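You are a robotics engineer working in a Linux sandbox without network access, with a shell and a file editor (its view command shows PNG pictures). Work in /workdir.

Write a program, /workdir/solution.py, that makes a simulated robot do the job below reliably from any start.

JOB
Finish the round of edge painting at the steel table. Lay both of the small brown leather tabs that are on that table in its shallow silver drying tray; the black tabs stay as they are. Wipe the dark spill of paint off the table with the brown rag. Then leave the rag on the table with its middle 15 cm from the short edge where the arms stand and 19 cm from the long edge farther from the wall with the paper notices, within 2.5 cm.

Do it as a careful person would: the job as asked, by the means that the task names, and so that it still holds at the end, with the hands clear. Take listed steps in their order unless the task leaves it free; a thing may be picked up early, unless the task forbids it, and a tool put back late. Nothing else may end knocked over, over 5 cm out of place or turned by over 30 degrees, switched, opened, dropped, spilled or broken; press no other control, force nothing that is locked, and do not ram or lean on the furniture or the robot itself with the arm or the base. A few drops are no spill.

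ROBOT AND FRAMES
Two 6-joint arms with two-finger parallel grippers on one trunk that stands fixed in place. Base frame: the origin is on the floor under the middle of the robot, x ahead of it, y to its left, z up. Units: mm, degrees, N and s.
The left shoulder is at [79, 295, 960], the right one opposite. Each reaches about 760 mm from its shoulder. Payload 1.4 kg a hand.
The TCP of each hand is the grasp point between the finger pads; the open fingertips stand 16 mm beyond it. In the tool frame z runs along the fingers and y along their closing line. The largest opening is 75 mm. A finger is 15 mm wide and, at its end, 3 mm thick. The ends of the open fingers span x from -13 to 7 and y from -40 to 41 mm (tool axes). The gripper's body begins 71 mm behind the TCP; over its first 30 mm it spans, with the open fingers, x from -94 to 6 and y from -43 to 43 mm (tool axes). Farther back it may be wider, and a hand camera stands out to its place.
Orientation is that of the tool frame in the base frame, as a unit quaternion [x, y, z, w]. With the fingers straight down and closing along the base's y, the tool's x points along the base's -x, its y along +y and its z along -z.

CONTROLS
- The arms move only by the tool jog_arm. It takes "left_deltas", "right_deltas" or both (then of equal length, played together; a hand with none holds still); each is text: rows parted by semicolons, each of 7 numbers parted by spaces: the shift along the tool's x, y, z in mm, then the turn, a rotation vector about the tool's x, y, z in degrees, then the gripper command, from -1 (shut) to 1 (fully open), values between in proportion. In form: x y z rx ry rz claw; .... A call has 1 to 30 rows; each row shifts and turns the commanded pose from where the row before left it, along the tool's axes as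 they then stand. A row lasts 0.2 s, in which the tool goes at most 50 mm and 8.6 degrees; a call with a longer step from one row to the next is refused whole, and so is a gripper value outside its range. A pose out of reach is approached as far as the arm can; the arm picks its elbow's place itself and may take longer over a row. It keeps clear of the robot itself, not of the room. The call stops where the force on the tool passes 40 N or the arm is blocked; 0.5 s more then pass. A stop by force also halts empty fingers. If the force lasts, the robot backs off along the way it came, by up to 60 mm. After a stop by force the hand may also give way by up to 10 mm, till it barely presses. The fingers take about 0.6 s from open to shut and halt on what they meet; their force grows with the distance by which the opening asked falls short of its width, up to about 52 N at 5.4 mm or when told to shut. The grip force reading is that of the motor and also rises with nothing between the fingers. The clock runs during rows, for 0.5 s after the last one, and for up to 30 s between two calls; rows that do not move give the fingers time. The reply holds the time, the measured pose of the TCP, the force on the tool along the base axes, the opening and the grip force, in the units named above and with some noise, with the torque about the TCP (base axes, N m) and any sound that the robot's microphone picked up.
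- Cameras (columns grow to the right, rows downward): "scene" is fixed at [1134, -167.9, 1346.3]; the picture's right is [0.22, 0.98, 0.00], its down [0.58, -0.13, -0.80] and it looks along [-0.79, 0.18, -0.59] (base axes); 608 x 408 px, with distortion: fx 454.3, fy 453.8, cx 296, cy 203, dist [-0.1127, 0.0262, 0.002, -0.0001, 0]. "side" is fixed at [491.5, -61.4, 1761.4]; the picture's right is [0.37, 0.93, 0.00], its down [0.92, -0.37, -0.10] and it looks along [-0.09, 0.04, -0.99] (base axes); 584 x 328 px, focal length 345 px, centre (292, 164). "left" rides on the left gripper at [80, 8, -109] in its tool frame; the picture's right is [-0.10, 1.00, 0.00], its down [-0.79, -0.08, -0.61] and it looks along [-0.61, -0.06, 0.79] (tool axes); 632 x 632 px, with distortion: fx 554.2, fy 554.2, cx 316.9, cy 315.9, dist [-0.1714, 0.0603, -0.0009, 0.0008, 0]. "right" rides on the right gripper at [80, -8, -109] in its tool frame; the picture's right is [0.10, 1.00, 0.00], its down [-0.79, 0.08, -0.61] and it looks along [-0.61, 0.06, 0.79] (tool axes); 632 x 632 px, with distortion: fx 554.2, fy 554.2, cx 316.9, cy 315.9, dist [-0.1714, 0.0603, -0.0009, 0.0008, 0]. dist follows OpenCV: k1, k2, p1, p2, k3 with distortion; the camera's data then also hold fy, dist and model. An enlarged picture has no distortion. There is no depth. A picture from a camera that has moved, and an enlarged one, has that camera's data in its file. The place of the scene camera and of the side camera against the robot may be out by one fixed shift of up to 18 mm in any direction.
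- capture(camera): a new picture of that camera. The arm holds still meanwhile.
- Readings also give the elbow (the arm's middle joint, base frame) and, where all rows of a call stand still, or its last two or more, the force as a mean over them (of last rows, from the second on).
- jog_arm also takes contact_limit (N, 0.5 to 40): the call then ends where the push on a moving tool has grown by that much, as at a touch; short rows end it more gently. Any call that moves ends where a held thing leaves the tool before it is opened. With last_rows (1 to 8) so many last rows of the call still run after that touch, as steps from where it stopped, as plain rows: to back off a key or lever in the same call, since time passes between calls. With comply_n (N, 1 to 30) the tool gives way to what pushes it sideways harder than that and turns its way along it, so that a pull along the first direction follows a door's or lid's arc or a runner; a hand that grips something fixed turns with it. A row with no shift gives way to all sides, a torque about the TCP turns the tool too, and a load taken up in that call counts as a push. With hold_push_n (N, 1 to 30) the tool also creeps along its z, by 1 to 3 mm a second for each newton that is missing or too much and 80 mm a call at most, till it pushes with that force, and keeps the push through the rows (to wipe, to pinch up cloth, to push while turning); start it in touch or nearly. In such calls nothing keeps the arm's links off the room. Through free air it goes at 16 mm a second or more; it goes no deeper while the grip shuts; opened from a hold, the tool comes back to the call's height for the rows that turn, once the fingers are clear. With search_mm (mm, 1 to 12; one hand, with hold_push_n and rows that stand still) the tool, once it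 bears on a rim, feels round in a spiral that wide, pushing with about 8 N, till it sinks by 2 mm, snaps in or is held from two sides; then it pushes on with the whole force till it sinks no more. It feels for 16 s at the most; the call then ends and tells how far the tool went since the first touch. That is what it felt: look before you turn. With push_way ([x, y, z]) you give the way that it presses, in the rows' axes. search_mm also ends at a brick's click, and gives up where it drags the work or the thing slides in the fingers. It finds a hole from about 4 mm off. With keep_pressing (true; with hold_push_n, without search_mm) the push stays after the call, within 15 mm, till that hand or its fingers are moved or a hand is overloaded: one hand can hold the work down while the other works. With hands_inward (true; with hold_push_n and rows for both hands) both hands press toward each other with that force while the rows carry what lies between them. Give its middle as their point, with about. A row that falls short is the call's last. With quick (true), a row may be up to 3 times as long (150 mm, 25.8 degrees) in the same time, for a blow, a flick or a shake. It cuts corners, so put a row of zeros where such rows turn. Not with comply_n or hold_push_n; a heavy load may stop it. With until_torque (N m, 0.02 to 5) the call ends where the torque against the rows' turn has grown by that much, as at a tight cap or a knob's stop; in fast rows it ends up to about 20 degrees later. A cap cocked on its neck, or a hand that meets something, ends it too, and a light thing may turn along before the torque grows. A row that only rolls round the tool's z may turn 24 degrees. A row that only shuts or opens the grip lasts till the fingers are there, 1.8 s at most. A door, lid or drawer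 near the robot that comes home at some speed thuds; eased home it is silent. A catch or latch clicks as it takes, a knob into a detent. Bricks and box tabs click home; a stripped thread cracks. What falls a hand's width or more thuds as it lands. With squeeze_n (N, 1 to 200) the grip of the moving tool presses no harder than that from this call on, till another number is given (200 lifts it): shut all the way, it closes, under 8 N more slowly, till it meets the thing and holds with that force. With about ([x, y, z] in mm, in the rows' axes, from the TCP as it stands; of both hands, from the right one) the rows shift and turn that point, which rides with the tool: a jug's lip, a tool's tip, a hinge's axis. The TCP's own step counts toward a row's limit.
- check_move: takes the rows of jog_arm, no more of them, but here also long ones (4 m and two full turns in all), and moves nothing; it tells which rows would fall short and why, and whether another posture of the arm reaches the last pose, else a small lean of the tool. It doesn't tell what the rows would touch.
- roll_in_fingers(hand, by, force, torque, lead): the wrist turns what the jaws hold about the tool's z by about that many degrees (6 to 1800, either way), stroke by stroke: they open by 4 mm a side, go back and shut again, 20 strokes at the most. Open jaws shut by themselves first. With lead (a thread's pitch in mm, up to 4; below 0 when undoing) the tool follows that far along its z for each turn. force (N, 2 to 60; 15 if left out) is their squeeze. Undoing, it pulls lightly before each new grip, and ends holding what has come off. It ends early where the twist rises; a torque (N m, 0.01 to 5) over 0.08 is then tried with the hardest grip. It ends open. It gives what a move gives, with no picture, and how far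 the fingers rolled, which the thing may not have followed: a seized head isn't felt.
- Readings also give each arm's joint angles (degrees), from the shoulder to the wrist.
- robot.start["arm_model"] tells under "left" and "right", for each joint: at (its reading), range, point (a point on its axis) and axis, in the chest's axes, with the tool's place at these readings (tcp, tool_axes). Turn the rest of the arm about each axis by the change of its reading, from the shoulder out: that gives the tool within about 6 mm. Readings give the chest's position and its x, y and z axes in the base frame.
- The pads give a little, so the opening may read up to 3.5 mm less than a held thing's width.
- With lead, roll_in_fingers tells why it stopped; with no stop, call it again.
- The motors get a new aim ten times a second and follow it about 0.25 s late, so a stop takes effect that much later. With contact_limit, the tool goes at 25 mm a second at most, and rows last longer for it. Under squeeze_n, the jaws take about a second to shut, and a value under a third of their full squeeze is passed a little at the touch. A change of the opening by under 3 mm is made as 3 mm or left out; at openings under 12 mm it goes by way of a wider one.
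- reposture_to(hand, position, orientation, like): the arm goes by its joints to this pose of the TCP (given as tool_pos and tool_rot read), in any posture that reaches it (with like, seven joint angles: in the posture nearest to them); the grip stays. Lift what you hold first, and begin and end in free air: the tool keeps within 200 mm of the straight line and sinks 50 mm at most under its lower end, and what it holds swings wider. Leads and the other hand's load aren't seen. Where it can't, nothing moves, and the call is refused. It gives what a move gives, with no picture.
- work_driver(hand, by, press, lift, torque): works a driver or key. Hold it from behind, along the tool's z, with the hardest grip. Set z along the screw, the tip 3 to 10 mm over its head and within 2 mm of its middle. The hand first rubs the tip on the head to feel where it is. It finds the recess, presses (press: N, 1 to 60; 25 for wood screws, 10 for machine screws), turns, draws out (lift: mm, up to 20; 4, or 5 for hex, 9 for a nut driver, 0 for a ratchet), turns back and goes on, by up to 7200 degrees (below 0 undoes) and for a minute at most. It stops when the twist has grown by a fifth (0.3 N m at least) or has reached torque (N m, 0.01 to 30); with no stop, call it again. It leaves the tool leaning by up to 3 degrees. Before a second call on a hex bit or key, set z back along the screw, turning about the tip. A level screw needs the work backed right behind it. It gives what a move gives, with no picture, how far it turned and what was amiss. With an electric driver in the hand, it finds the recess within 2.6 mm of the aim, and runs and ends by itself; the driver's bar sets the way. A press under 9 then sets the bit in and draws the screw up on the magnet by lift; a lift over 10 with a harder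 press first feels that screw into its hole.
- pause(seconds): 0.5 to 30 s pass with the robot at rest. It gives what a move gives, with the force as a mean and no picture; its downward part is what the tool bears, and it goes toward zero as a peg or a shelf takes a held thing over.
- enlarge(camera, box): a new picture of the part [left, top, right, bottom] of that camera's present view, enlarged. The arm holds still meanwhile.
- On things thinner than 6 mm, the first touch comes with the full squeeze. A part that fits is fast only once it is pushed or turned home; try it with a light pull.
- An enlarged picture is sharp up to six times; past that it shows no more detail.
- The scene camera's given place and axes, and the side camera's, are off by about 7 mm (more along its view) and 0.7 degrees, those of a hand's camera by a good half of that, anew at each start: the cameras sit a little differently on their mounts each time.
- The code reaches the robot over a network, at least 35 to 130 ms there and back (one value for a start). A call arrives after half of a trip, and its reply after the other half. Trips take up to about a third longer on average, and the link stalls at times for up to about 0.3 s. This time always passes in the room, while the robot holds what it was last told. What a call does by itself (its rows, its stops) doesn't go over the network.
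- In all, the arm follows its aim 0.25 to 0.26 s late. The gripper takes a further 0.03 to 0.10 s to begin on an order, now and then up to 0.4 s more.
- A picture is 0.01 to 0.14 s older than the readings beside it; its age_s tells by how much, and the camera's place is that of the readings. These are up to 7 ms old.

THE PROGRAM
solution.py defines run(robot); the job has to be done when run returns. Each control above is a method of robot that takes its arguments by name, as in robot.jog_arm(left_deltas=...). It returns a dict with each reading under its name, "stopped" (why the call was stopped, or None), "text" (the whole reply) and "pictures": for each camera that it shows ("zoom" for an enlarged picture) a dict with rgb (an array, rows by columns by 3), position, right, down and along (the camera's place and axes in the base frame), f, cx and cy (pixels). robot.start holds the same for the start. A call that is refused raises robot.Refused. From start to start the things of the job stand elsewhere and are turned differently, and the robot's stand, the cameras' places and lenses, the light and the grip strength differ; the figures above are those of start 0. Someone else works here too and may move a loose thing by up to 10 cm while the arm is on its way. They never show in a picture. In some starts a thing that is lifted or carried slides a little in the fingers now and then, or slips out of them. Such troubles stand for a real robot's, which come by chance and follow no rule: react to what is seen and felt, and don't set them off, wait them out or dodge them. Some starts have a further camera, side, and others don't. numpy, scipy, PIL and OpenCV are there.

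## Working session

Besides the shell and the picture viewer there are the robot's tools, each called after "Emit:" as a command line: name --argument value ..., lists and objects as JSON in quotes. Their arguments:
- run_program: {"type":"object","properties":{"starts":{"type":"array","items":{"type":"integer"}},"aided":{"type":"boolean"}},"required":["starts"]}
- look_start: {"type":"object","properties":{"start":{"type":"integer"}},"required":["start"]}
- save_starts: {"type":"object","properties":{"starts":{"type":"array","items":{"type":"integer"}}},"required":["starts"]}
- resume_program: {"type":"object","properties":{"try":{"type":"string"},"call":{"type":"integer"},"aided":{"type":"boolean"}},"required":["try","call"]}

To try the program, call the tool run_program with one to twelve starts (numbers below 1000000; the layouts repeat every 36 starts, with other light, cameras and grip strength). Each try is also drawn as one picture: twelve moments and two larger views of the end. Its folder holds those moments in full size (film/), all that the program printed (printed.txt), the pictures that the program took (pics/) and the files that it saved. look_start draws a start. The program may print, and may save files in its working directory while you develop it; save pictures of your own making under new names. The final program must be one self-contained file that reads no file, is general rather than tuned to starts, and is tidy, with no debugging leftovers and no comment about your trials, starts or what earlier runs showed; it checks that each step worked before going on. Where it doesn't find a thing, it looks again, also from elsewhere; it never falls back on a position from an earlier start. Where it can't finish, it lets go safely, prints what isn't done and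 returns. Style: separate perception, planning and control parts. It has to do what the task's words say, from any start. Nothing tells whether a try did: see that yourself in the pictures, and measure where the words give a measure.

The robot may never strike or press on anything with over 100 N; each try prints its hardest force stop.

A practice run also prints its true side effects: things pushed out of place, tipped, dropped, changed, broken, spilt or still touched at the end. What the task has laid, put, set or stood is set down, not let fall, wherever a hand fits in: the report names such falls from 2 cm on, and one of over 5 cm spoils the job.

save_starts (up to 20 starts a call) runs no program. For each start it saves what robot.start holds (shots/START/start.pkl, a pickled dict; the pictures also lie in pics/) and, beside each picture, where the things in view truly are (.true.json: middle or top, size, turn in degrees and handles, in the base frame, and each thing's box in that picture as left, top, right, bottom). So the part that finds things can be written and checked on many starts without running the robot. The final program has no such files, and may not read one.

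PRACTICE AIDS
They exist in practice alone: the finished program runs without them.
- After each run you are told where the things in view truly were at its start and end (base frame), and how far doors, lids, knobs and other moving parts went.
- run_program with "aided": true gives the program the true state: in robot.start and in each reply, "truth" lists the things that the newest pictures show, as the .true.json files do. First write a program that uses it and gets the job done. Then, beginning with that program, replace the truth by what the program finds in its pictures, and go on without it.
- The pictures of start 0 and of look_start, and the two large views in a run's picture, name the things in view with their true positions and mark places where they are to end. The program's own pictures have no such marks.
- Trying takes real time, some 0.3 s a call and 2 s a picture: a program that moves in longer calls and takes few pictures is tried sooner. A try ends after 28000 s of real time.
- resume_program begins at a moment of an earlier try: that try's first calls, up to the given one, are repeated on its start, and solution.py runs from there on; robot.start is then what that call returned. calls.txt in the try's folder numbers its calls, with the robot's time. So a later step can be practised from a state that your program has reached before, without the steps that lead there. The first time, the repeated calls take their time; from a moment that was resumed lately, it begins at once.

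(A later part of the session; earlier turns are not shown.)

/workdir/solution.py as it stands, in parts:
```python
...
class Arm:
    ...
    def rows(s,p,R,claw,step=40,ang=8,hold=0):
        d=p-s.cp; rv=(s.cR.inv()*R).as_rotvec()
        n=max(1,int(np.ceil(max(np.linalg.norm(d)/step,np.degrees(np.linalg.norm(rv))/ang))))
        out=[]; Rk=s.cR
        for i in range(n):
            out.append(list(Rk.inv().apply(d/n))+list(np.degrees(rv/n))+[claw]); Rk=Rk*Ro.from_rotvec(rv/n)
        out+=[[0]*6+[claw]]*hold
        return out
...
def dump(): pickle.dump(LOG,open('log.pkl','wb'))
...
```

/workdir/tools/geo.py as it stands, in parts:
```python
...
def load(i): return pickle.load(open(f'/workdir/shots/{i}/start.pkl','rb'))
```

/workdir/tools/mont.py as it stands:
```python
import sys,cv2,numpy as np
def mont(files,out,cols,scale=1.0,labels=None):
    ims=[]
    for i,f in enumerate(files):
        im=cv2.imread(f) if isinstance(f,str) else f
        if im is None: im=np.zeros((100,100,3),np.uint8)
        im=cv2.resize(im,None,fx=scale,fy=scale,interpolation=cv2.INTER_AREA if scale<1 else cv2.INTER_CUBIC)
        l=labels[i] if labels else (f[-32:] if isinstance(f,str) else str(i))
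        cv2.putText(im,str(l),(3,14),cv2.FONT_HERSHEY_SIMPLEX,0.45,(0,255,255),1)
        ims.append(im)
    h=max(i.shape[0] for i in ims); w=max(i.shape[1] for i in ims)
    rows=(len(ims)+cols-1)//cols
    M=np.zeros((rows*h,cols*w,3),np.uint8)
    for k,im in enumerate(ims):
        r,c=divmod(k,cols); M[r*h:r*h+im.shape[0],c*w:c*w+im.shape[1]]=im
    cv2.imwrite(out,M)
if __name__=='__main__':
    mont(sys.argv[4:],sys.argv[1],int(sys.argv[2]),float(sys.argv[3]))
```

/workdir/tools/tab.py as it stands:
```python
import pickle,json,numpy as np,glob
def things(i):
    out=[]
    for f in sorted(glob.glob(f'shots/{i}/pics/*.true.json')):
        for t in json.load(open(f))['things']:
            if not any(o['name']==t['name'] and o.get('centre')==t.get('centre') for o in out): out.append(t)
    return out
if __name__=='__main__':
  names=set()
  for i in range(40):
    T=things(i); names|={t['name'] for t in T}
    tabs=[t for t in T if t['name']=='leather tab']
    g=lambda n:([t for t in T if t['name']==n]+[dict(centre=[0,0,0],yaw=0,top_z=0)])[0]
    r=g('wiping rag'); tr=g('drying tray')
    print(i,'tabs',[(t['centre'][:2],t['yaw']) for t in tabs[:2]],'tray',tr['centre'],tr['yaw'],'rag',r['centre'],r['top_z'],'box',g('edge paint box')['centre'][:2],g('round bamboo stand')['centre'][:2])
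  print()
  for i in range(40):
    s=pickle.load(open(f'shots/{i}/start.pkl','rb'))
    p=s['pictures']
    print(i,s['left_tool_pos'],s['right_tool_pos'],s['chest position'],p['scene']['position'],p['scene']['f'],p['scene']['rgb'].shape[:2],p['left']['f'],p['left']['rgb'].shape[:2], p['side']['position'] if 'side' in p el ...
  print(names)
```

View /workdir/view/a.png

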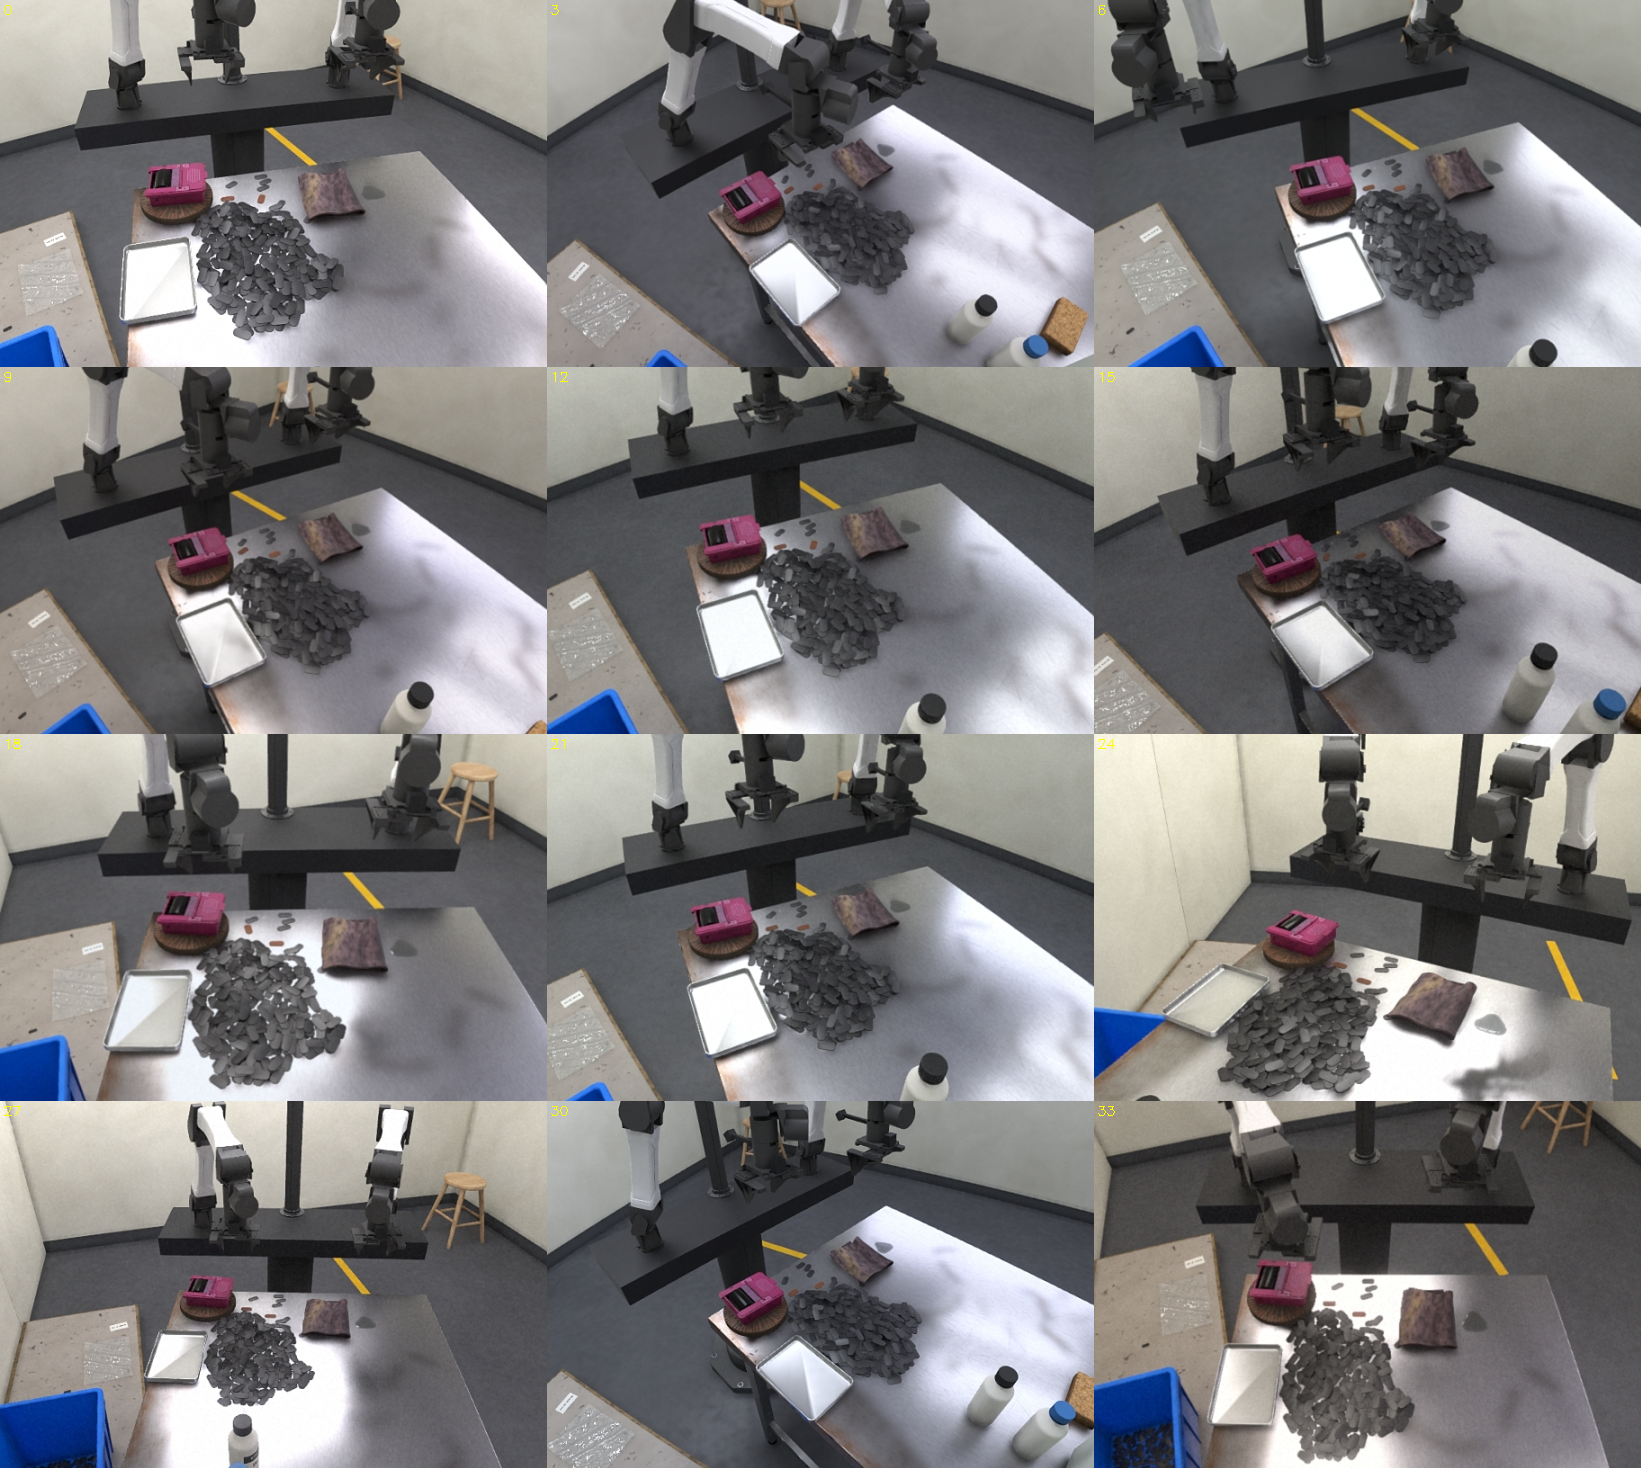

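```bash
mkdir -p /workdir/src; cd /workdir; cat > src/a_head.py <<'E'
"""Edge-painting round: brown tabs into the tray, spill wiped up, rag left at its place.

Lengths are in mm, angles in degrees, places in the robot's base frame.
"""
from dataclasses import dataclass

import cv2
import numpy as np
from scipy.ndimage import gaussian_filter1d, map_coordinates
from scipy.optimize import least_squares
from scipy.spatial.transform import Rotation

UP = np.array([0.0, 0.0, 1.0])
TABLE_Z = 750.0
TAB_SIZE = np.array([31.0, 16.0, 2.0])
TAB_FACE = (30.6, 15.0, 6.7)            # length, width and corner radius inside the bevel
TRAY_SIZE = np.array([180.0, 130.0, 16.0])
BOX_HEIGHT = 58.0

FINGERTIP = np.array([0.0, 0.0, 16.0])  # between the fingertips, in the tool frame
FINGER_OUTLINE = np.array([             # of one fingertip as its hand's camera sees it, from the pad out
    [-12.1, 0, 8.7], [-6.1, 0, 15.4], [4.9, 0, 14.8], [4.9, 1, 15.0],
    [4.9, 2, 15.8], [4.9, 3.1, 14.7], [4.9, 7.5, -10.3]])
FULL_GAP = 75.0


class Trouble(Exception):
    """A step did not work out."""


def turn(axis, degrees):
    return Rotation.from_rotvec(np.radians(degrees) * np.asarray(axis, float))


def heading(degrees):
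    return np.array([np.cos(np.radians(degrees)), np.sin(np.radians(degrees)), 0.0])


def bearing(vector):
    return np.degrees(np.arctan2(vector[1], vector[0]))


def apart(a, b):
    """Distance between two places, seen from above."""
    return np.hypot(a[0] - b[0], a[1] - b[1])


E
cat > src/b_see.py <<'E'
# ---------------------------------------------------------------- perception

@dataclass
class Flat:
    """A flat thing: the middle of its top, and its axes (x lengthwise, z out of the top)."""
    middle: np.ndarray
    axes: Rotation

    @property
    def normal(self):
        return self.axes.apply(UP)

    def to_base(self, points):
        points = np.asarray(points, float)
        return self.middle + points @ self.axes.as_matrix().T[:points.shape[-1]]

    def to_own(self, points):
        return (np.asarray(points, float) - self.middle) @ self.axes.as_matrix()


def level_at(middle, yaw=0.0):
    return Flat(np.asarray(middle, float), turn(UP, yaw))


class View:
    """A picture with the camera that took it."""

    def __init__(self, picture, offset=0.0, cast=None, hidden=()):
        self.rgb = picture["rgb"].astype(np.float32)
        self.origin = np.asarray(picture["position"], float) + offset
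        self.axes = np.array([picture["right"], picture["down"], picture["along"]], float)
        self.focal = np.array([picture["f"], picture.get("fy", picture["f"])], float)
        self.centre = np.array([picture["cx"], picture["cy"]], float)
        self.dist = np.asarray(picture.get("dist", np.zeros(5)), float)
        self.size = np.array(self.rgb.shape[1::-1])
        logs = np.log(cv2.GaussianBlur(self.rgb, (0, 0), 1.0) + 4)
        tint = logs[..., :2] - logs[..., 1:]
        self.grey = self.rgb.mean(axis=2)
        if cast is None:
            neutral = (self.grey > 40) & (self.grey < 230) & (np.abs(tint).max(axis=2) < 0.15)
            cast = np.median(tint[neutral], axis=0) if neutral.any() else np.zeros(2)
        self.cast = cast
        self.red, self.yellow = np.float32(np.moveaxis(tint - cast, 2, 0))
        self.free = np.ones(self.grey.shape, np.uint8)
        for body in hidden:
            cv2.fillConvexPoly(self.free, cv2.convexHull(np.int32(self.project(body))), 0)

    def project(self, points):
        seen = (np.asarray(points, float) - self.origin) @ self.axes.T
        depth = np.maximum(seen[..., 2], 1e-3)
        x, y = seen[..., 0] / depth, seen[..., 1] / depth
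        k1, k2, p1, p2, k3 = self.dist
        r2 = np.minimum(x * x + y * y, 1.2)
        gain = 1 + r2 * (k1 + r2 * (k2 + r2 * k3))
        bent = np.stack([x * gain + 2 * p1 * x * y + p2 * (r2 + 2 * x * x),
                         y * gain + p1 * (r2 + 2 * y * y) + 2 * p2 * x * y], axis=-1)
        return np.clip(bent * self.focal + self.centre, -5000, 5000)

    def rays(self, pixels):
        bent = (np.asarray(pixels, float).reshape(-1, 1, 2) - self.centre) / self.focal
        flat = cv2.undistortPoints(bent, np.eye(3), self.dist).reshape(-1, 2)
        return np.c_[flat, np.ones(len(flat))] @ self.axes

    def on_level(self, pixels, z):
        rays = self.rays(pixels)
        return self.origin + rays * (z - self.origin[2]) / np.minimum(rays[:, 2:], -1e-3)

    def from_above(self, plane, half, step, *layers):
        """A square of the plane, rows along its x, columns along its y: what is in sight, then the layers."""
        ticks = np.arange(-half, half + step / 2, step)
        pixels = np.float32(self.project(plane.to_base(np.stack(np.meshgrid(ticks, ticks, indexing="ij"), -1))))
        in_sight = cv2.remap(self.free, pixels, None, cv2.INTER_NEAREST)
        maps = [cv2.remap(layer, pixels, None, cv2.INTER_LINEAR, borderMode=cv2.BORDER_REPLICATE)
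                for layer in layers]
        return (cv2.erode(in_sight, np.ones((5, 5), np.uint8)) > 0, *maps)

    def box_round(self, point, radius):
        """The square of the picture that holds a ball round the point."""
        half = np.clip(radius * self.focal[0] / np.linalg.norm(point - self.origin),
                       self.size[0] / 12, self.size.min() / 2)
        middle = np.clip(self.project(point), half, self.size - half)
        return [int(v) for v in (*(middle - half), *(middle + half))]


def hand_bodies(gap):
    """Corners of the fingers and of the gripper's body, in the tool frame."""
    finger = np.array([[7, -1, 17], [7, 5, 17], [-8, -1, 17], [-14, -1, 8], [7, 10, -10],
                       [0, 30, -55], [0, 30, -75], [-60, -1, -60], [0, -1, -75]]) + [0, gap / 2, 0]
    body = [[x, y, z] for x in (8, -94) for y in (-75, 75) for z in (-62, -90)]
    return [finger, finger * [1, -1, 1], np.array(body)]


def measure_camera_offset(view, pos, rot, gap):
    """How far a hand's camera sits from its given place (tool axes), told by the fingertips; or None."""
    logs = np.log(cv2.GaussianBlur(view.rgb.max(axis=2), (0, 0), 0.8) + 10)
    tips, pixels = [], []
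    for side in (-1, 1):
        corners = pos + rot.apply((FINGER_OUTLINE + [0, gap / 2, 0]) * [1, side, 1])
        drawn = view.project(corners)
        run = np.r_[0, np.cumsum(np.linalg.norm(np.diff(drawn, axis=0), axis=1))]
        ticks = np.arange(0, run[-1], 1.5)
        line = np.c_[np.interp(ticks, run, drawn[:, 0]), np.interp(ticks, run, drawn[:, 1])]
        out = side * np.gradient(line, axis=0)[:, ::-1] * [1, -1]
        out *= 1.2 / np.linalg.norm(out, axis=1, keepdims=True)
        weight = 1.0 + 3.0 * (np.abs(ticks - run[3]) < 7)
        shift = np.zeros(2)
        for span, step in ((40, 1.0), (1, 0.2)):
            shifts = shift + np.stack(np.meshgrid(*[np.arange(-span, span + step / 2, step)] * 2), -1).reshape(-1, 1, 2)
            outer, inner = (cv2.remap(logs, np.float32(line + shifts + way), None, cv2.INTER_LINEAR)
                            for way in (out, -out))
            match = np.tanh((outer - inner) / 0.3) @ weight / weight.sum()
            shift = shifts[np.argmax(match), 0]
        if match.max() < 0.7:
            return None
        tips.append(corners[3])
        pixels.append(drawn[3] + shift)
    fit = least_squares(lambda v: (view.project(np.array(tips) - rot.apply(v)) - pixels).ravel(), np.zeros(3))
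    return fit.x if np.abs(fit.fun).max() < 2.0 and np.linalg.norm(fit.x) < 18 else None


def brown_patches(view, z):
    """Patches of the brown tabs' colour and about their size: (place, area, outline in pixels)."""
    mask = np.uint8((view.red > 0.22) & (view.yellow > 0.07))
    for outline in cv2.findContours(mask, cv2.RETR_EXTERNAL, cv2.CHAIN_APPROX_NONE)[0]:
        if len(outline) < 10:
            continue
        moments = cv2.moments(np.float32(view.on_level(outline, z)[:, :2]))
        if not 60 < moments["m00"] < 1200:
            continue
        inside = cv2.drawContours(np.zeros_like(mask), [outline], 0, 1, -1) > 0
        red, yellow = np.median(view.red[inside]), np.median(view.yellow[inside])
        if red > 0.28 and 0.35 * red < yellow < 1.05 * red:
            yaw = np.degrees(np.arctan2(2 * moments["mu11"], moments["mu20"] - moments["mu02"])) / 2
            middle = [moments["m10"] / moments["m00"], moments["m01"] / moments["m00"], z]
            yield level_at(middle, yaw), moments["m00"], outline[:, 0].astype(float)


def sharpen_outline(view, outline, count=120):
    """Points, to a fraction of a pixel, where the brown has fallen to half."""
    brown = cv2.GaussianBlur(view.rgb[..., 0] - view.rgb[..., 2] * np.exp(view.cast.sum()), (0, 0), 1.0)
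    smooth = gaussian_filter1d(outline, len(outline) / 100, axis=0, mode="wrap")
    out = (np.roll(smooth, -1, 0) - np.roll(smooth, 1, 0))[:, ::-1] * [-1, 1]
    out *= np.sign(np.sum((smooth - smooth.mean(0)) * out)) / (np.linalg.norm(out, axis=1, keepdims=True) + 1e-9)
    picked = np.linspace(0, len(smooth), count, endpoint=False).astype(int)
    smooth, out = smooth[picked], out[picked]
    ticks = np.linspace(-1, 1, 41) * max(5.0, np.linalg.norm(np.ptp(smooth, axis=0)) / 40)
    probes = smooth[:, None] + ticks[:, None] * out[:, None]
    across = map_coordinates(brown, [probes[..., 1], probes[..., 0]], order=1)
    across -= (across[:, :4].mean(1, keepdims=True) + across[:, -4:].mean(1, keepdims=True)) / 2
    each, past = np.arange(count), np.maximum(np.argmax(across < 0, axis=1), 1)
    before, after = across[each, past - 1], across[each, past]
    share = np.clip(before / np.maximum(before - after, 1e-6), 0, 1)
    return smooth + (ticks[past - 1] + share * (ticks[1] - ticks[0]))[:, None] * out


def off_outline(points, length, width, radius):
    """Signed distance from a rounded rectangle."""
    over = np.abs(points) - [length / 2 - radius, width / 2 - radius]
    return np.linalg.norm(np.maximum(over, 0), axis=-1) + np.minimum(over.max(axis=-1), 0) - radius


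def fit_tab(view, near, normal=None):
    """The pose of the brown tab nearest to a place, from its known outline; or None.

    With a normal given, the tab's slope is taken as known, and part of the tab may be hidden.
    """
    patches = [p for p in brown_patches(view, near[2]) if p[1] > 150]
    if not patches:
        return None
    rough, _, outline = min(patches, key=lambda p: apart(p[0].middle, near))
    rays = view.rays(sharpen_outline(view, outline))
    slope = Rotation.identity() if normal is None else Rotation.align_vectors([normal], [UP])[0]

    def pose(v):
        tilt = turn(np.r_[v[4:], 0], 1.0) if normal is None else slope
        return Flat(rough.middle + v[:3], tilt * turn(UP, v[3]) * rough.axes)

    def misfit(v):
        tab = pose(v)
        eye, ways = tab.to_own(view.origin), rays @ tab.axes.as_matrix()
        return off_outline((eye - ways * eye[2] / ways[:, 2:])[:, :2], *TAB_FACE)

    v = np.zeros(6 if normal is None else 4)
    for scale in (1.0, 0.3, 0.1):
        v = least_squares(misfit, v, loss="cauchy", f_scale=scale).x
    fitting = np.mean(np.abs(misfit(v)) < 0.25)
    return pose(v) if fitting > (0.85 if normal is None else 0.6) else None


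class Clearance:
    """The distance, round a tab, to the nearest outline of anything else."""
    HALF, STEP = 36.0, 0.25

    def __init__(self, view, tab):
        logs = np.log(cv2.GaussianBlur(view.grey, (0, 0), 1.0) + 10)
        in_sight, logs = view.from_above(tab, self.HALF, self.STEP, logs)
        fine, coarse = (np.hypot(*np.gradient(cv2.GaussianBlur(logs, (0, 0), s / self.STEP), self.STEP))
                        for s in (0.15, 1.0))
        own = off_outline(np.moveaxis(np.indices(logs.shape), 0, 2) * self.STEP - self.HALF, *TAB_FACE) < 2.0
        self.edges = (fine - coarse > 0.08) & in_sight & ~own
        self.distance = cv2.distanceTransform(np.uint8(~self.edges), cv2.DIST_L2, 5) * self.STEP

    def least(self, points):
        return map_coordinates(self.distance, (points.T + self.HALF) / self.STEP, order=1, mode="nearest").min()


def find_box_top(view):
    """Points on the top of the pink paint box."""
    pink = cv2.erode(np.uint8((view.red > 0.4) & (view.yellow < -0.1)), np.ones((3, 3), np.uint8))
    pixels = np.argwhere(pink[::4, ::4])[:, ::-1] * 4
    return view.on_level(pixels, TABLE_Z + BOX_HEIGHT) if len(pixels) else np.zeros((0, 3))


E
cat > src/c_plan.py <<'E'
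# ------------------------------------------------------------------ planning

FINGERS_DOWN = Rotation.from_quat([0, 1, 0, 0])


@dataclass
class Pinch:
    """A way to take a tab, in the tab's own axes."""
    yaw: float          # of the hand
    spot: np.ndarray    # of the middle between the fingertips
    gap: float
    width: float        # of the tab between the fingers
    margin: float

    def pose(self, tab, height):
        """The tool's pose with the fingertips this high over the tab's underside."""
        rot = tab.axes * turn(UP, self.yaw) * FINGERS_DOWN
        return tab.to_base([*self.spot, height - TAB_SIZE[2]]) - rot.apply(FINGERTIP), rot


def finger_room(clearance, start, out, along):
    """The best distance of one open finger from the tab's side, and the margin that it has there."""
    best = (-np.inf, 0.0)
    for distance in np.arange(2.0, 5.1, 0.5):
        swept = np.array([start + out * d + along * s
                          for d in np.arange(1.0, distance + 3.6, 0.5) for s in np.linspace(-5.5, 5.5, 12)])
        best = max(best, (min(distance, clearance.least(swept)) - 0.05 * abs(distance - 3.5), distance))
    return best


def plan_pinches(tab, clearance, box_top, arm_bearing):
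    """Ways to take the tab that the wrist can turn to, the one with the most room first."""
    pinches = []
    for yaw in (0, 90, 180, 270):
        twist = abs((bearing(tab.axes.apply(heading(yaw))) - arm_bearing + 180) % 360 - 180)
        if twist > 108:
            continue
        by_sides = yaw % 180 == 0
        width = TAB_SIZE[1] if by_sides else TAB_SIZE[0]
        along, out = heading(yaw)[:2], heading(yaw + 90)[:2]
        for slide in (0, -2, 2, -4, 4, -6, 6) if by_sides else (0,):
            (room_a, a), (room_b, b) = (finger_room(clearance, along * slide + way * width / 2, way, along)
                                        for way in (out, -out))
            pinch = Pinch(yaw, along * slide + out * (a - b) / 2, width + a + b, width,
                          min(room_a, room_b, 3.5) - 0.12 * abs(slide) - 0.003 * twist - (0 if by_sides else 1.5))
            pos, rot = pinch.pose(tab, 0.0)
            x, y, _ = ((box_top - pos) @ rot.as_matrix()).T
            if np.any((x > -65) & (x < 10) & (np.abs(y) < pinch.gap / 2 + 20)):
                pinch.margin -= 4.0
            pinches.append(pinch)
    return sorted(pinches, key=lambda p: -p.margin)


E
cat > src/d_arm.py <<'E'
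# ------------------------------------------------------------------- control

class Arm:
    """One arm with its hand and camera. Keeps track of the commanded pose (the aim) beside the measured one."""

    def __init__(self, robot, side):
        self.robot, self.side = robot, side
        self.shoulder = np.array(robot.start["arm_model"][side]["point"][0]) + robot.start["chest position"]
        self._read(robot.start)
        self.aim_pos, self.aim_rot, self.aim_gap = self.pos, self.rot, FULL_GAP
        self.lag = np.zeros(3)
        self.camera_offset = np.zeros(3)

    def _read(self, reply):
        self.pos = np.array(reply[f"{self.side}_tool_pos"], float)
        self.rot = Rotation.from_quat(reply[f"{self.side}_tool_rot"])
        self.gap = reply[f"{self.side}_finger_gap"]
        self.joints = list(reply[f"{self.side}_joint angles"])

    @property
    def tip(self):
        return self.pos + self.rot.apply(FINGERTIP)

    def bearing_to(self, place):
        return bearing(place - self.shoulder)

    def _rows(self, poses, step):
        """Rows that lead the aim straight through the poses."""
        rows, (pos, rot) = [], (self.aim_pos, self.aim_rot)
        for next_pos, next_rot in poses:
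            shift, swing = next_pos - pos, (rot.inv() * next_rot).as_rotvec(degrees=True)
            count = int(max(np.linalg.norm(shift) / step, np.linalg.norm(swing) / 8.0)) + 1
            rows += [[*(rot * turn(swing, k / count)).inv().apply(shift / count), *(swing / count)]
                     for k in range(count)]
            pos, rot = next_pos, next_rot
        return rows

    def _deltas(self, rows):
        claw = 2 * self.aim_gap / FULL_GAP - 1
        return {f"{self.side}_deltas": "; ".join(" ".join(f"{v:.3f}" for v in (*row, claw)) for row in rows)}

    def _jog(self, rows, **options):
        for first in range(0, len(rows), 30):
            reply = self.robot.jog_arm(**self._deltas(rows[first:first + 30]), **options)
            self._read(reply)
            if reply["stopped"]:
                self.aim_pos, self.aim_rot = self.pos, self.rot
                return reply["stopped"]
        return None

    def follow(self, *poses, step=35.0, gap=None):
        """Move through the poses in straight lines."""
        if gap is not None:
            self.aim_gap = gap
        stopped = self._jog(self._rows(poses, step) + [[0] * 6])
        if stopped:
            raise Trouble(f"the {self.side} arm was stopped ({stopped})")
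        self.aim_pos, self.aim_rot = poses[-1]

    def shift(self, by, step=35.0):
        self.follow((self.aim_pos + by, self.aim_rot), step=step)

    def set_gap(self, gap, **options):
        self.aim_gap = gap
        self._jog([[0] * 6] * 6, **options)

    def settle_at(self, pos, rot, gap=None, within=0.7):
        """Come down to a pose. Always from the same side, so that friction leaves a like error, which is taken out."""
        lead = 16 * UP + 7 * heading(self.bearing_to(pos) + 90)
        for _ in range(4):
            aim = pos - self.lag
            self.follow((aim + lead, rot), gap=gap)
            self.follow((aim, rot), step=6.0)
            self.lag = np.clip(self.pos - aim, -12, 12)
            if apart(self.pos, pos) < within:
                break

    def touch_down(self, most, way=-UP, step=3.0, press=5.0):
        """Go on in small steps until the hand falls behind its aim; tell whether it met something."""
        least = (self.aim_pos - self.pos) @ way
        for _ in range(int(most / step) + 1):
            self.shift(way * step, step=2.0)
            behind = (self.aim_pos - self.pos) @ way
            if behind > least + press:
                return True
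        return False

    def _view(self, picture, cast=None):
        bodies = [self.pos + self.rot.apply(body) for body in hand_bodies(self.gap)]
        return View(picture, self.rot.apply(self.camera_offset), cast, bodies)

    def look(self):
        return self._view(self.robot.capture(camera=self.side)["pictures"][self.side])

    def look_closer(self, view, point, radius):
        reply = self.robot.enlarge(camera=self.side, box=view.box_round(point, radius))
        return self._view(reply["pictures"]["zoom"], view.cast)


E
cat > exp/e7.py <<'E'
import pickle
np.set_printoptions(precision=1,suppress=True,linewidth=200)
def tr(rep,name): return [t for t in rep.get('truth',[]) if t['name']==name]
class Spy:
    def __init__(s,r): s._r=r; s.start=r.start; s.Refused=r.Refused; s.log=[]; s.last=r.start; s.tag=''
    def __getattr__(s,k):
        f=getattr(s._r,k)
        def g(**kw):
            rep=f(**kw)
            if 'right_tool_pos' in rep: s.last=rep
            if rep.get('pictures'): s.log.append((s.tag,{**s.last,**rep})); s.truth=rep
            return rep
        return g
def ori(yaw=0,pitch=0): return turn(UP,yaw)*turn([0,1,0],pitch)*FINGERS_DOWN
def tilt(t): return np.degrees([-t.normal[1],t.normal[0]])
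def run(robot):
    robot=Spy(robot); a=Arm(robot,'right')
    c=np.array(tr(robot.start,'drying tray')[0]['centre'])
    a.follow((np.array([c[0]-170,c[1],930]),ori(0,-15)),(np.array([c[0]-50,c[1],825]),ori(0,-25)),gap=45)
    off=measure_camera_offset(a.look(),a.pos,a.rot,a.gap); print('offset',off); a.camera_offset=off
    place=np.array(tr(robot.start,'leather tab')[1]['centre'])
    a.follow((np.array([c[0]-170,c[1]+50,900]),ori(0,-15)),(place+[0,0,110],ori(90)),gap=26)
    def see(place,normal=None):
        v=a.look(); P=list(brown_patches(v,place[2])); place=min(P,key=lambda p:apart(p[0].middle,place))[0].middle
        return v,fit_tab(a.look_closer(v,place,24),place,normal)
    for roll in(0,3,-3,5,-5,7,-7):
        robot.tag=f'r{roll}'
        v,tab=see(place)
        if tab is None: print('no fit'); break
        pin=plan_pinches(tab,Clearance(v,tab),find_box_top(v),a.bearing_to(tab.middle))[0]
        a.follow(pin.pose(tab,45),gap=26); v,t2=see(tab.middle); print('tilts',tilt(tab),tilt(t2)); tab=t2
        pin=plan_pinches(tab,Clearance(v,tab),find_box_top(v),a.bearing_to(tab.middle))[0]
        def pose(h):
            p,R=pin.pose(tab,h); tip=p+R.apply(FINGERTIP); R=R*turn([1,0,0],roll); return tip-R.apply(FINGERTIP),R
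        for k in range(3):
            a.settle_at(*pose(12),gap=pin.gap); v,t2=see(tab.middle,tab.normal)
            if t2 is None: print('nofit hover'); break
            if t2.axes.apply([1,0,0])@tab.axes.apply([1,0,0])<0: t2.axes=t2.axes*turn(UP,180)
            tab=t2; e=tab.to_own(a.tip)-[*pin.spot,-2]
            if abs(e[1])<1: break
        print(f'roll {roll}: pin',pin.yaw,pin.spot,pin.gap,round(pin.margin,1),'hover',k,e,'lag',a.lag)
        z=[];least=(a.pos-a.aim_pos)[2]
        for i in range(10):
            a.shift(-3*UP,step=2); z.append((a.pos-a.aim_pos)[2])
            if z[-1]>least+7: break
        v,t2=see(tab.middle,tab.normal)
        print('   lags',round(least,1),np.array(z),'read',tab.to_own(a.tip)-[*pin.spot,-2],'seen',None if t2 is None else t2.to_own(a.tip)+[0,0,2],'rollread',np.degrees(tab.axes.inv().apply(a.rot.apply([0,1,0]))[2]).round(1))
        a.set_gap(0,squeeze_n=12); g=a.gap; zc=a.aim_pos.copy()
        a.shift(40*UP,step=8); v,t2=see(a.tip)
        T=tr(robot.truth,'leather tab')[1]
        print('   gap',g,a.gap,'held',None if t2 is None else (a.rot.inv().apply(t2.middle-a.pos),np.degrees(a.rot.inv().apply(t2.normal))[:2]),T['centre'],T['tilt'])
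        a.follow((zc+10*UP,a.aim_rot),step=8); a.follow((zc+3*UP,a.aim_rot),step=3); a.set_gap(26); a.shift(70*UP,step=12); place=tab.middle
    pickle.dump(robot.log,open('log.pkl','wb'))
E
cat src/*.py exp/e7.py > solution.py; python3 -c "import solution"
```

```text
(no output)
```

Emit:
run_program --starts '[5,13]' --aided true

```text
start 5: the program ran to its end; ended at 143 s after 144 calls; force stops 0; side effects: none; picture: runs/012_start5/film.png
truly, at the start (base frame, mm): leather tab middle [367.0, -85.0, 751.0], turned -106.0 degrees; drying tray middle [600.0, -245.0, 758.0], turned 0.0 degrees; leather tab middle [422.0, -15.0, 751.0], turned -90.0 degrees; wiping rag middle [436.0, 143.0, 760.0], its own corners [[357.0, 187.0, 759.0], [362.0, 91.0, 762.0], [510.0, 70.0, 757.0], [502.0, 163.0, 760.0]], 39% lying open; steel table top [930.0, 80.0, 750.0], turned -90.0 degrees; pink paint box flap middle [364.0, -152.0, 807.0], turned to -0.0 degrees (shut 0.0, open 115.0); leather tab middle [340.0, -68.0, 751.0], turned -58.0 degrees; edge paint box middle [360.0, -194.0, 788.0], turned -95.0 degrees; pink box roller middle [358.0, -224.0, 794.0], turned to 0.0 degrees (shut 0.0, open 360.0); leather tab middle [324.0, 7.0, 751.0], turned -88.0 degrees; leather tab middle [346.0, 14.0, 751.0], turned -66.0 degrees; leather tab middle [370.0, 3.0, 751.0], turned -68.0 degrees; round bamboo stand middle [374.0, -198.0, 759.0], turned -90.0 degrees; leather tab middle [419.0, -96.0, 754.0], turned -45.0 degrees; leather tab middle [423.0, -82.0, 753.0], turned -13.0 degrees; leather tab middle [432.0, -75.0, 759.0], turned 2.0 degrees
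truly, at the end (base frame, mm): leather tab middle [367.0, -85.0, 751.0], turned -106.0 degrees; drying tray middle [600.0, -245.0, 758.0], turned 0.0 degrees; leather tab middle [429.0, -16.0, 751.0], turned -87.0 degrees; wiping rag middle [436.0, 143.0, 760.0], its own corners [[357.0, 187.0, 759.0], [362.0, 91.0, 762.0], [510.0, 70.0, 757.0], [502.0, 163.0, 760.0]], 39% lying open; steel table top [930.0, 80.0, 750.0], turned -90.0 degrees; leather tab middle [441.0, -45.0, 758.0], turned 54.0 degrees; leather tab middle [462.0, -42.0, 761.0], turned -64.0 degrees; leather tab middle [426.0, -52.0, 754.0], turned 37.0 degrees; leather tab middle [452.0, -45.0, 754.0], turned 26.0 degrees; leather tab middle [458.0, -48.0, 756.0], turned 25.0 degrees; leather tab middle [447.0, 14.0, 753.0], turned -79.0 degrees; leather tab middle [458.0, -37.0, 751.0], turned 14.0 degrees; leather tab middle [427.0, -58.0, 751.0], turned 51.0 degrees; leather tab middle [478.0, -17.0, 761.0], turned 74.0 degrees; leather tab middle [465.0, 2.0, 751.0], turned -96.0 degrees; leather tab middle [479.0, -34.0, 758.0], turned 43.0 degrees
truly, parts that move: pink paint box flap turns from 0 (shut) to 115 (open) degrees: -0 at the start, -0 to -0 on the way, -0 at the end; pink box roller turns from 0 (shut) to 360 (open) degrees: 0 at the start, 0 to 0 on the way, 0 at the end
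offset [-1.8  0.2  1.4]
tilts [ 2.2 -5.3] [ 3.2 -5.2]
roll 0: pin 0 [0. 0.] 26.0 3.4 hover 1 [ 1.1  0.3 12.7] lag [-0.   1.9  4.3]
   lags 4.3 [ 6.7  8.3  8.4  8.4  7.9  5.5  7.6 10.4 13.2] read [-0.4 -0.1 -5.4] seen [ 0.7 -1.6 -3.8] rollread -0.6
   gap 14.9 14.7 held None [417.0, -21.0, 769.0] 1
tilts [ 3.1 -5.1] [ 3.4 -5.1]
roll 3: pin 0 [0. 0.] 26.0 3.4 hover 2 [-1.1 -0.2 10.9] lag [1.3 0.7 2.6]
   lags 2.6 [ 4.   5.8  6.4  6.6  7.8  7.3  8.5 11.3] read [-1.1 -0.9 -4.6] seen [-0.8 -2.5 -3.2] rollread -3.6
   gap 0.0 0.0 held None [429.0, -14.0, 751.0] 0
tilts [ 3.3 -5.1] [ 3.4 -4.9]
roll -3: pin 180 [-0.  -0.5] 25.0 3.3 hover 2 [ 0.5  1.2 13.1] lag [1.2 1.5 2.4]
   lags 2.4 [ 5.4  5.7  5.   6.2  6.   5.3  6.1  8.9 11.7] read [ 0.9 -0.9 -4.5] seen [ 0.8  0.4 -3.1] rollread 2.6
   gap 14.7 14.7 held None [426.0, -20.0, 768.0] 3
no fit

start 13: the program crashed; ended at 234 s after 235 calls; force stops 0; side effects: none; picture: runs/012_start13/film.png
truly, at the start (base frame, mm): leather tab middle [342.0, -135.0, 751.0], turned -90.0 degrees; drying tray middle [550.0, -295.0, 758.0], turned 0.0 degrees; leather tab middle [372.0, -65.0, 751.0], turned -90.0 degrees; wiping rag middle [386.0, 93.0, 760.0], its own corners [[307.0, 137.0, 759.0], [312.0, 41.0, 762.0], [460.0, 20.0, 757.0], [452.0, 113.0, 760.0]], 39% lying open; steel table top [880.0, 30.0, 750.0], turned -90.0 degrees; pink paint box flap middle [314.0, -202.0, 807.0], turned to -0.0 degrees (shut 0.0, open 115.0); leather tab middle [290.0, -118.0, 751.0], turned -58.0 degrees; leather tab middle [382.0, -125.0, 759.0], turned 2.0 degrees; leather tab middle [376.0, -102.0, 754.0], turned 37.0 degrees; leather tab middle [379.0, -128.0, 755.0], turned -7.0 degrees; leather tab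 middle [391.0, -94.0, 758.0], turned 54.0 degrees; leather tab middle [320.0, -47.0, 751.0], turned -68.0 degrees; leather tab middle [369.0, -146.0, 754.0], turned -45.0 degrees; leather tab middle [373.0, -132.0, 753.0], turned -13.0 degrees; leather tab middle [377.0, -108.0, 751.0], turned 51.0 degrees; leather tab middle [393.0, -125.0, 756.0], turned 56.0 degrees
truly, at the end (base frame, mm): leather tab middle [342.0, -135.0, 751.0], turned -90.0 degrees; drying tray middle [550.0, -295.0, 758.0], turned 0.0 degrees; leather tab middle [383.0, -68.0, 751.0], turned -92.0 degrees; wiping rag middle [386.0, 93.0, 760.0], its own corners [[307.0, 137.0, 759.0], [312.0, 41.0, 762.0], [460.0, 20.0, 757.0], [452.0, 113.0, 760.0]], 39% lying open; steel table top [880.0, 30.0, 750.0], turned -90.0 degrees; leather tab middle [391.0, -94.0, 758.0], turned 54.0 degrees; leather tab middle [376.0, -102.0, 754.0], turned 37.0 degrees; leather tab middle [402.0, -95.0, 754.0], turned 26.0 degrees; leather tab middle [412.0, -92.0, 761.0], turned -64.0 degrees; leather tab middle [408.0, -98.0, 756.0], turned 25.0 degrees; leather tab middle [377.0, -108.0, 751.0], turned 51.0 degrees; leather tab middle [397.0, -36.0, 753.0], turned -79.0 degrees; leather tab middle [415.0, -48.0, 751.0], turned -96.0 degrees; leather tab middle [428.0, -67.0, 761.0], turned 74.0 degrees; leather tab middle [428.0, -84.0, 758.0], turned 42.0 degrees; leather tab middle [429.0, -79.0, 754.0], turned 31.0 degrees
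truly, parts that move: pink paint box flap turns from 0 (shut) to 115 (open) degrees: -0 at the start, -0 to -0 on the way, -0 at the end
  5.9  5.8  6.1  6.2  8.2 11.  13.8] read [ 2.4 -0.  -5.4] seen [ 2.4 -0.3 -3.8] rollread -0.4
   gap 14.9 14.9 held None [367.0, -68.0, 769.0] 2
tilts [ 1.2 -1.8] [ 1.2 -1.9]
roll 3: pin 0 [0. 0.] 26.0 3.3 hover 1 [ 0.2 -0.8 12.8] lag [1.5 4.8 7.1]
   lags 7.1 [ 5.   5.7  5.3  6.   5.7  8.2 11.  13.8 16.4] read [-0.6 -1.3 -4.9] seen [-0.1 -1.8 -3.4] rollread -3.4
   gap 0.0 0.0 held None [374.0, -64.0, 751.0] 0
tilts [ 1.4 -1.9] [ 1.4 -1.3]
roll -3: pin 0 [0. 0.] 26.0 3.3 hover 0 [ 2.2 -0.8 14.8] lag [3.4 3.6 6.4]
   lags 6.4 [ 5.5  5.8  6.   6.8  7.   7.   8.2 11.  13.8] read [ 2.5 -1.4 -4.8] seen [ 2.1 -1.9 -3.3] rollread 2.1
   gap 14.5 14.5 held None [372.0, -72.0, 774.0] 9
tilts [ 1.  -1.7] [ 1.2 -1.7]
roll 5: pin 0 [0. 0.] 26.0 3.3 hover 0 [ 3.8 -1.  14.4] lag [2.9 6.9 7.8]
   lags 7.8 [ 7.4  7.6  7.4  6.9  7.4  8.2 10.9 13.8 16.5] read [ 2.6 -0.1 -3.9] seen [ 2.3 -1.  -2.7] rollread -5.4
   gap 14.9 14.9 held None [372.0, -70.0, 770.0] 4
tilts [ 1.5 -1.9] [ 1.3 -2. ]
roll -5: pin 0 [0. 0.] 26.0 3.4 hover 0 [ 1.1 -0.8 13.9] lag [3.2 6.1 7.7]
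   lags 7.7 [ 7.8  7.1  6.4  7.5  8.2  8.2 11.  13.8 16.6] read [ 0.8 -0.9 -4.2] seen [ 1.  -1.2 -3. ] rollread 4.2
   gap 14.9 14.9 held None [375.0, -72.0, 770.0] 1
tilts [ 0.6 -2. ] [ 1.1 -2.5]
roll 7: pin 0 [2. 0.] 26.0 3.1 hover 0 [ 2.1 -0.4 12.4] lag [2.9 8.2 7.1]
   lags 7.1 [ 7.2  6.7  6.8  6.8  7.7  9.9 12.7 15.5] read [ 2.  -0.3 -3.3] seen [ 4.4 -0.7 -2. ] rollread -7.1
   gap 0.0 0.0 held None [383.0, -68.0, 751.0] 0
tilts [ 1.2 -3.3] [ 1.1 -2.6]
roll -7: pin 0 [2.  0.2] 25.5 3.1 hover 1 [ 0.   0.2 11.3] lag [4.6 5.4 5.6]
   lags 5.6 [ 6.7  6.8  7.1  6.7  6.1  8.7 11.4 14.2] read [ 0.2  1.  -4.1] seen [ 1.8  0.7 -2.6] rollread 6.2
Traceback (most recent call last):
  File "solution.py", line 461, in run
    a.shift(40*UP,step=8); v,t2=see(a.tip)
    ~~~~~~~^^^^^^^^^^^^^^
  File "solution.py", line 374, in shift
    self.follow((self.aim_pos + by, self.aim_rot), step=step)
    ~~~~~~~~~~~^^^^^^^^^^^^^^^^^^^^^^^^^^^^^^^^^^^^^^^^^^^^^^
  File "solution.py", line 370, in follow
    raise Trouble(f"the {self.side} arm was stopped ({stopped})")
<run_path>.Trouble: the right arm was stopped (stopped in row 4 (right hand): the held thing left the tool; the commanded pose is now the measured one)
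```

```bash
cd /workdir; cat > /tmp/v.py <<'E'
import sys; sys.path.insert(0,'tools')
from geo import *
L=pickle.load(open('runs/012_start5/log.pkl','rb'))
ims=[];lab=[]
for tag in('r0','r3','r-3'):
    S=[r for t,r in L if t==tag]
    for r in S[-4:]:
        for k,p in r['pictures'].items():
            im=p['rgb'][...,::-1].copy()
            if k!='zoom': im=im[100:416,160:476]
            ims.append(cv2.resize(im,(400,400),interpolation=cv2.INTER_AREA)); lab.append(tag+k)
mont(ims,'view/a.png',4,1,lab)
E
python3 /tmp/v.py; head -8 runs/012_start13/printed.txt
```

```text
offset [-2.1  0.5 -3.3]
tilts [ 1.  -1.9] [ 1.2 -1.8]
roll 0: pin 0 [0. 0.] 26.0 3.3 hover 0 [ 2.8  0.5 14.1] lag [1.  4.3 6.3]
   lags 6.3 [ 7.   5.5  5.9  5.8  6.1  6.2  8.2 11.  13.8] read [ 2.4 -0.  -5.4] seen [ 2.4 -0.3 -3.8] rollread -0.4
   gap 14.9 14.9 held None [367.0, -68.0, 769.0] 2
tilts [ 1.2 -1.8] [ 1.2 -1.9]
roll 3: pin 0 [0. 0.] 26.0 3.3 hover 1 [ 0.2 -0.8 12.8] lag [1.5 4.8 7.1]
   lags 7.1 [ 5.   5.7  5.3  6.   5.7  8.2 11.  13.8 16.4] read [-0.6 -1.3 -4.9] seen [-0.1 -1.8 -3.4] rollread -3.4
```

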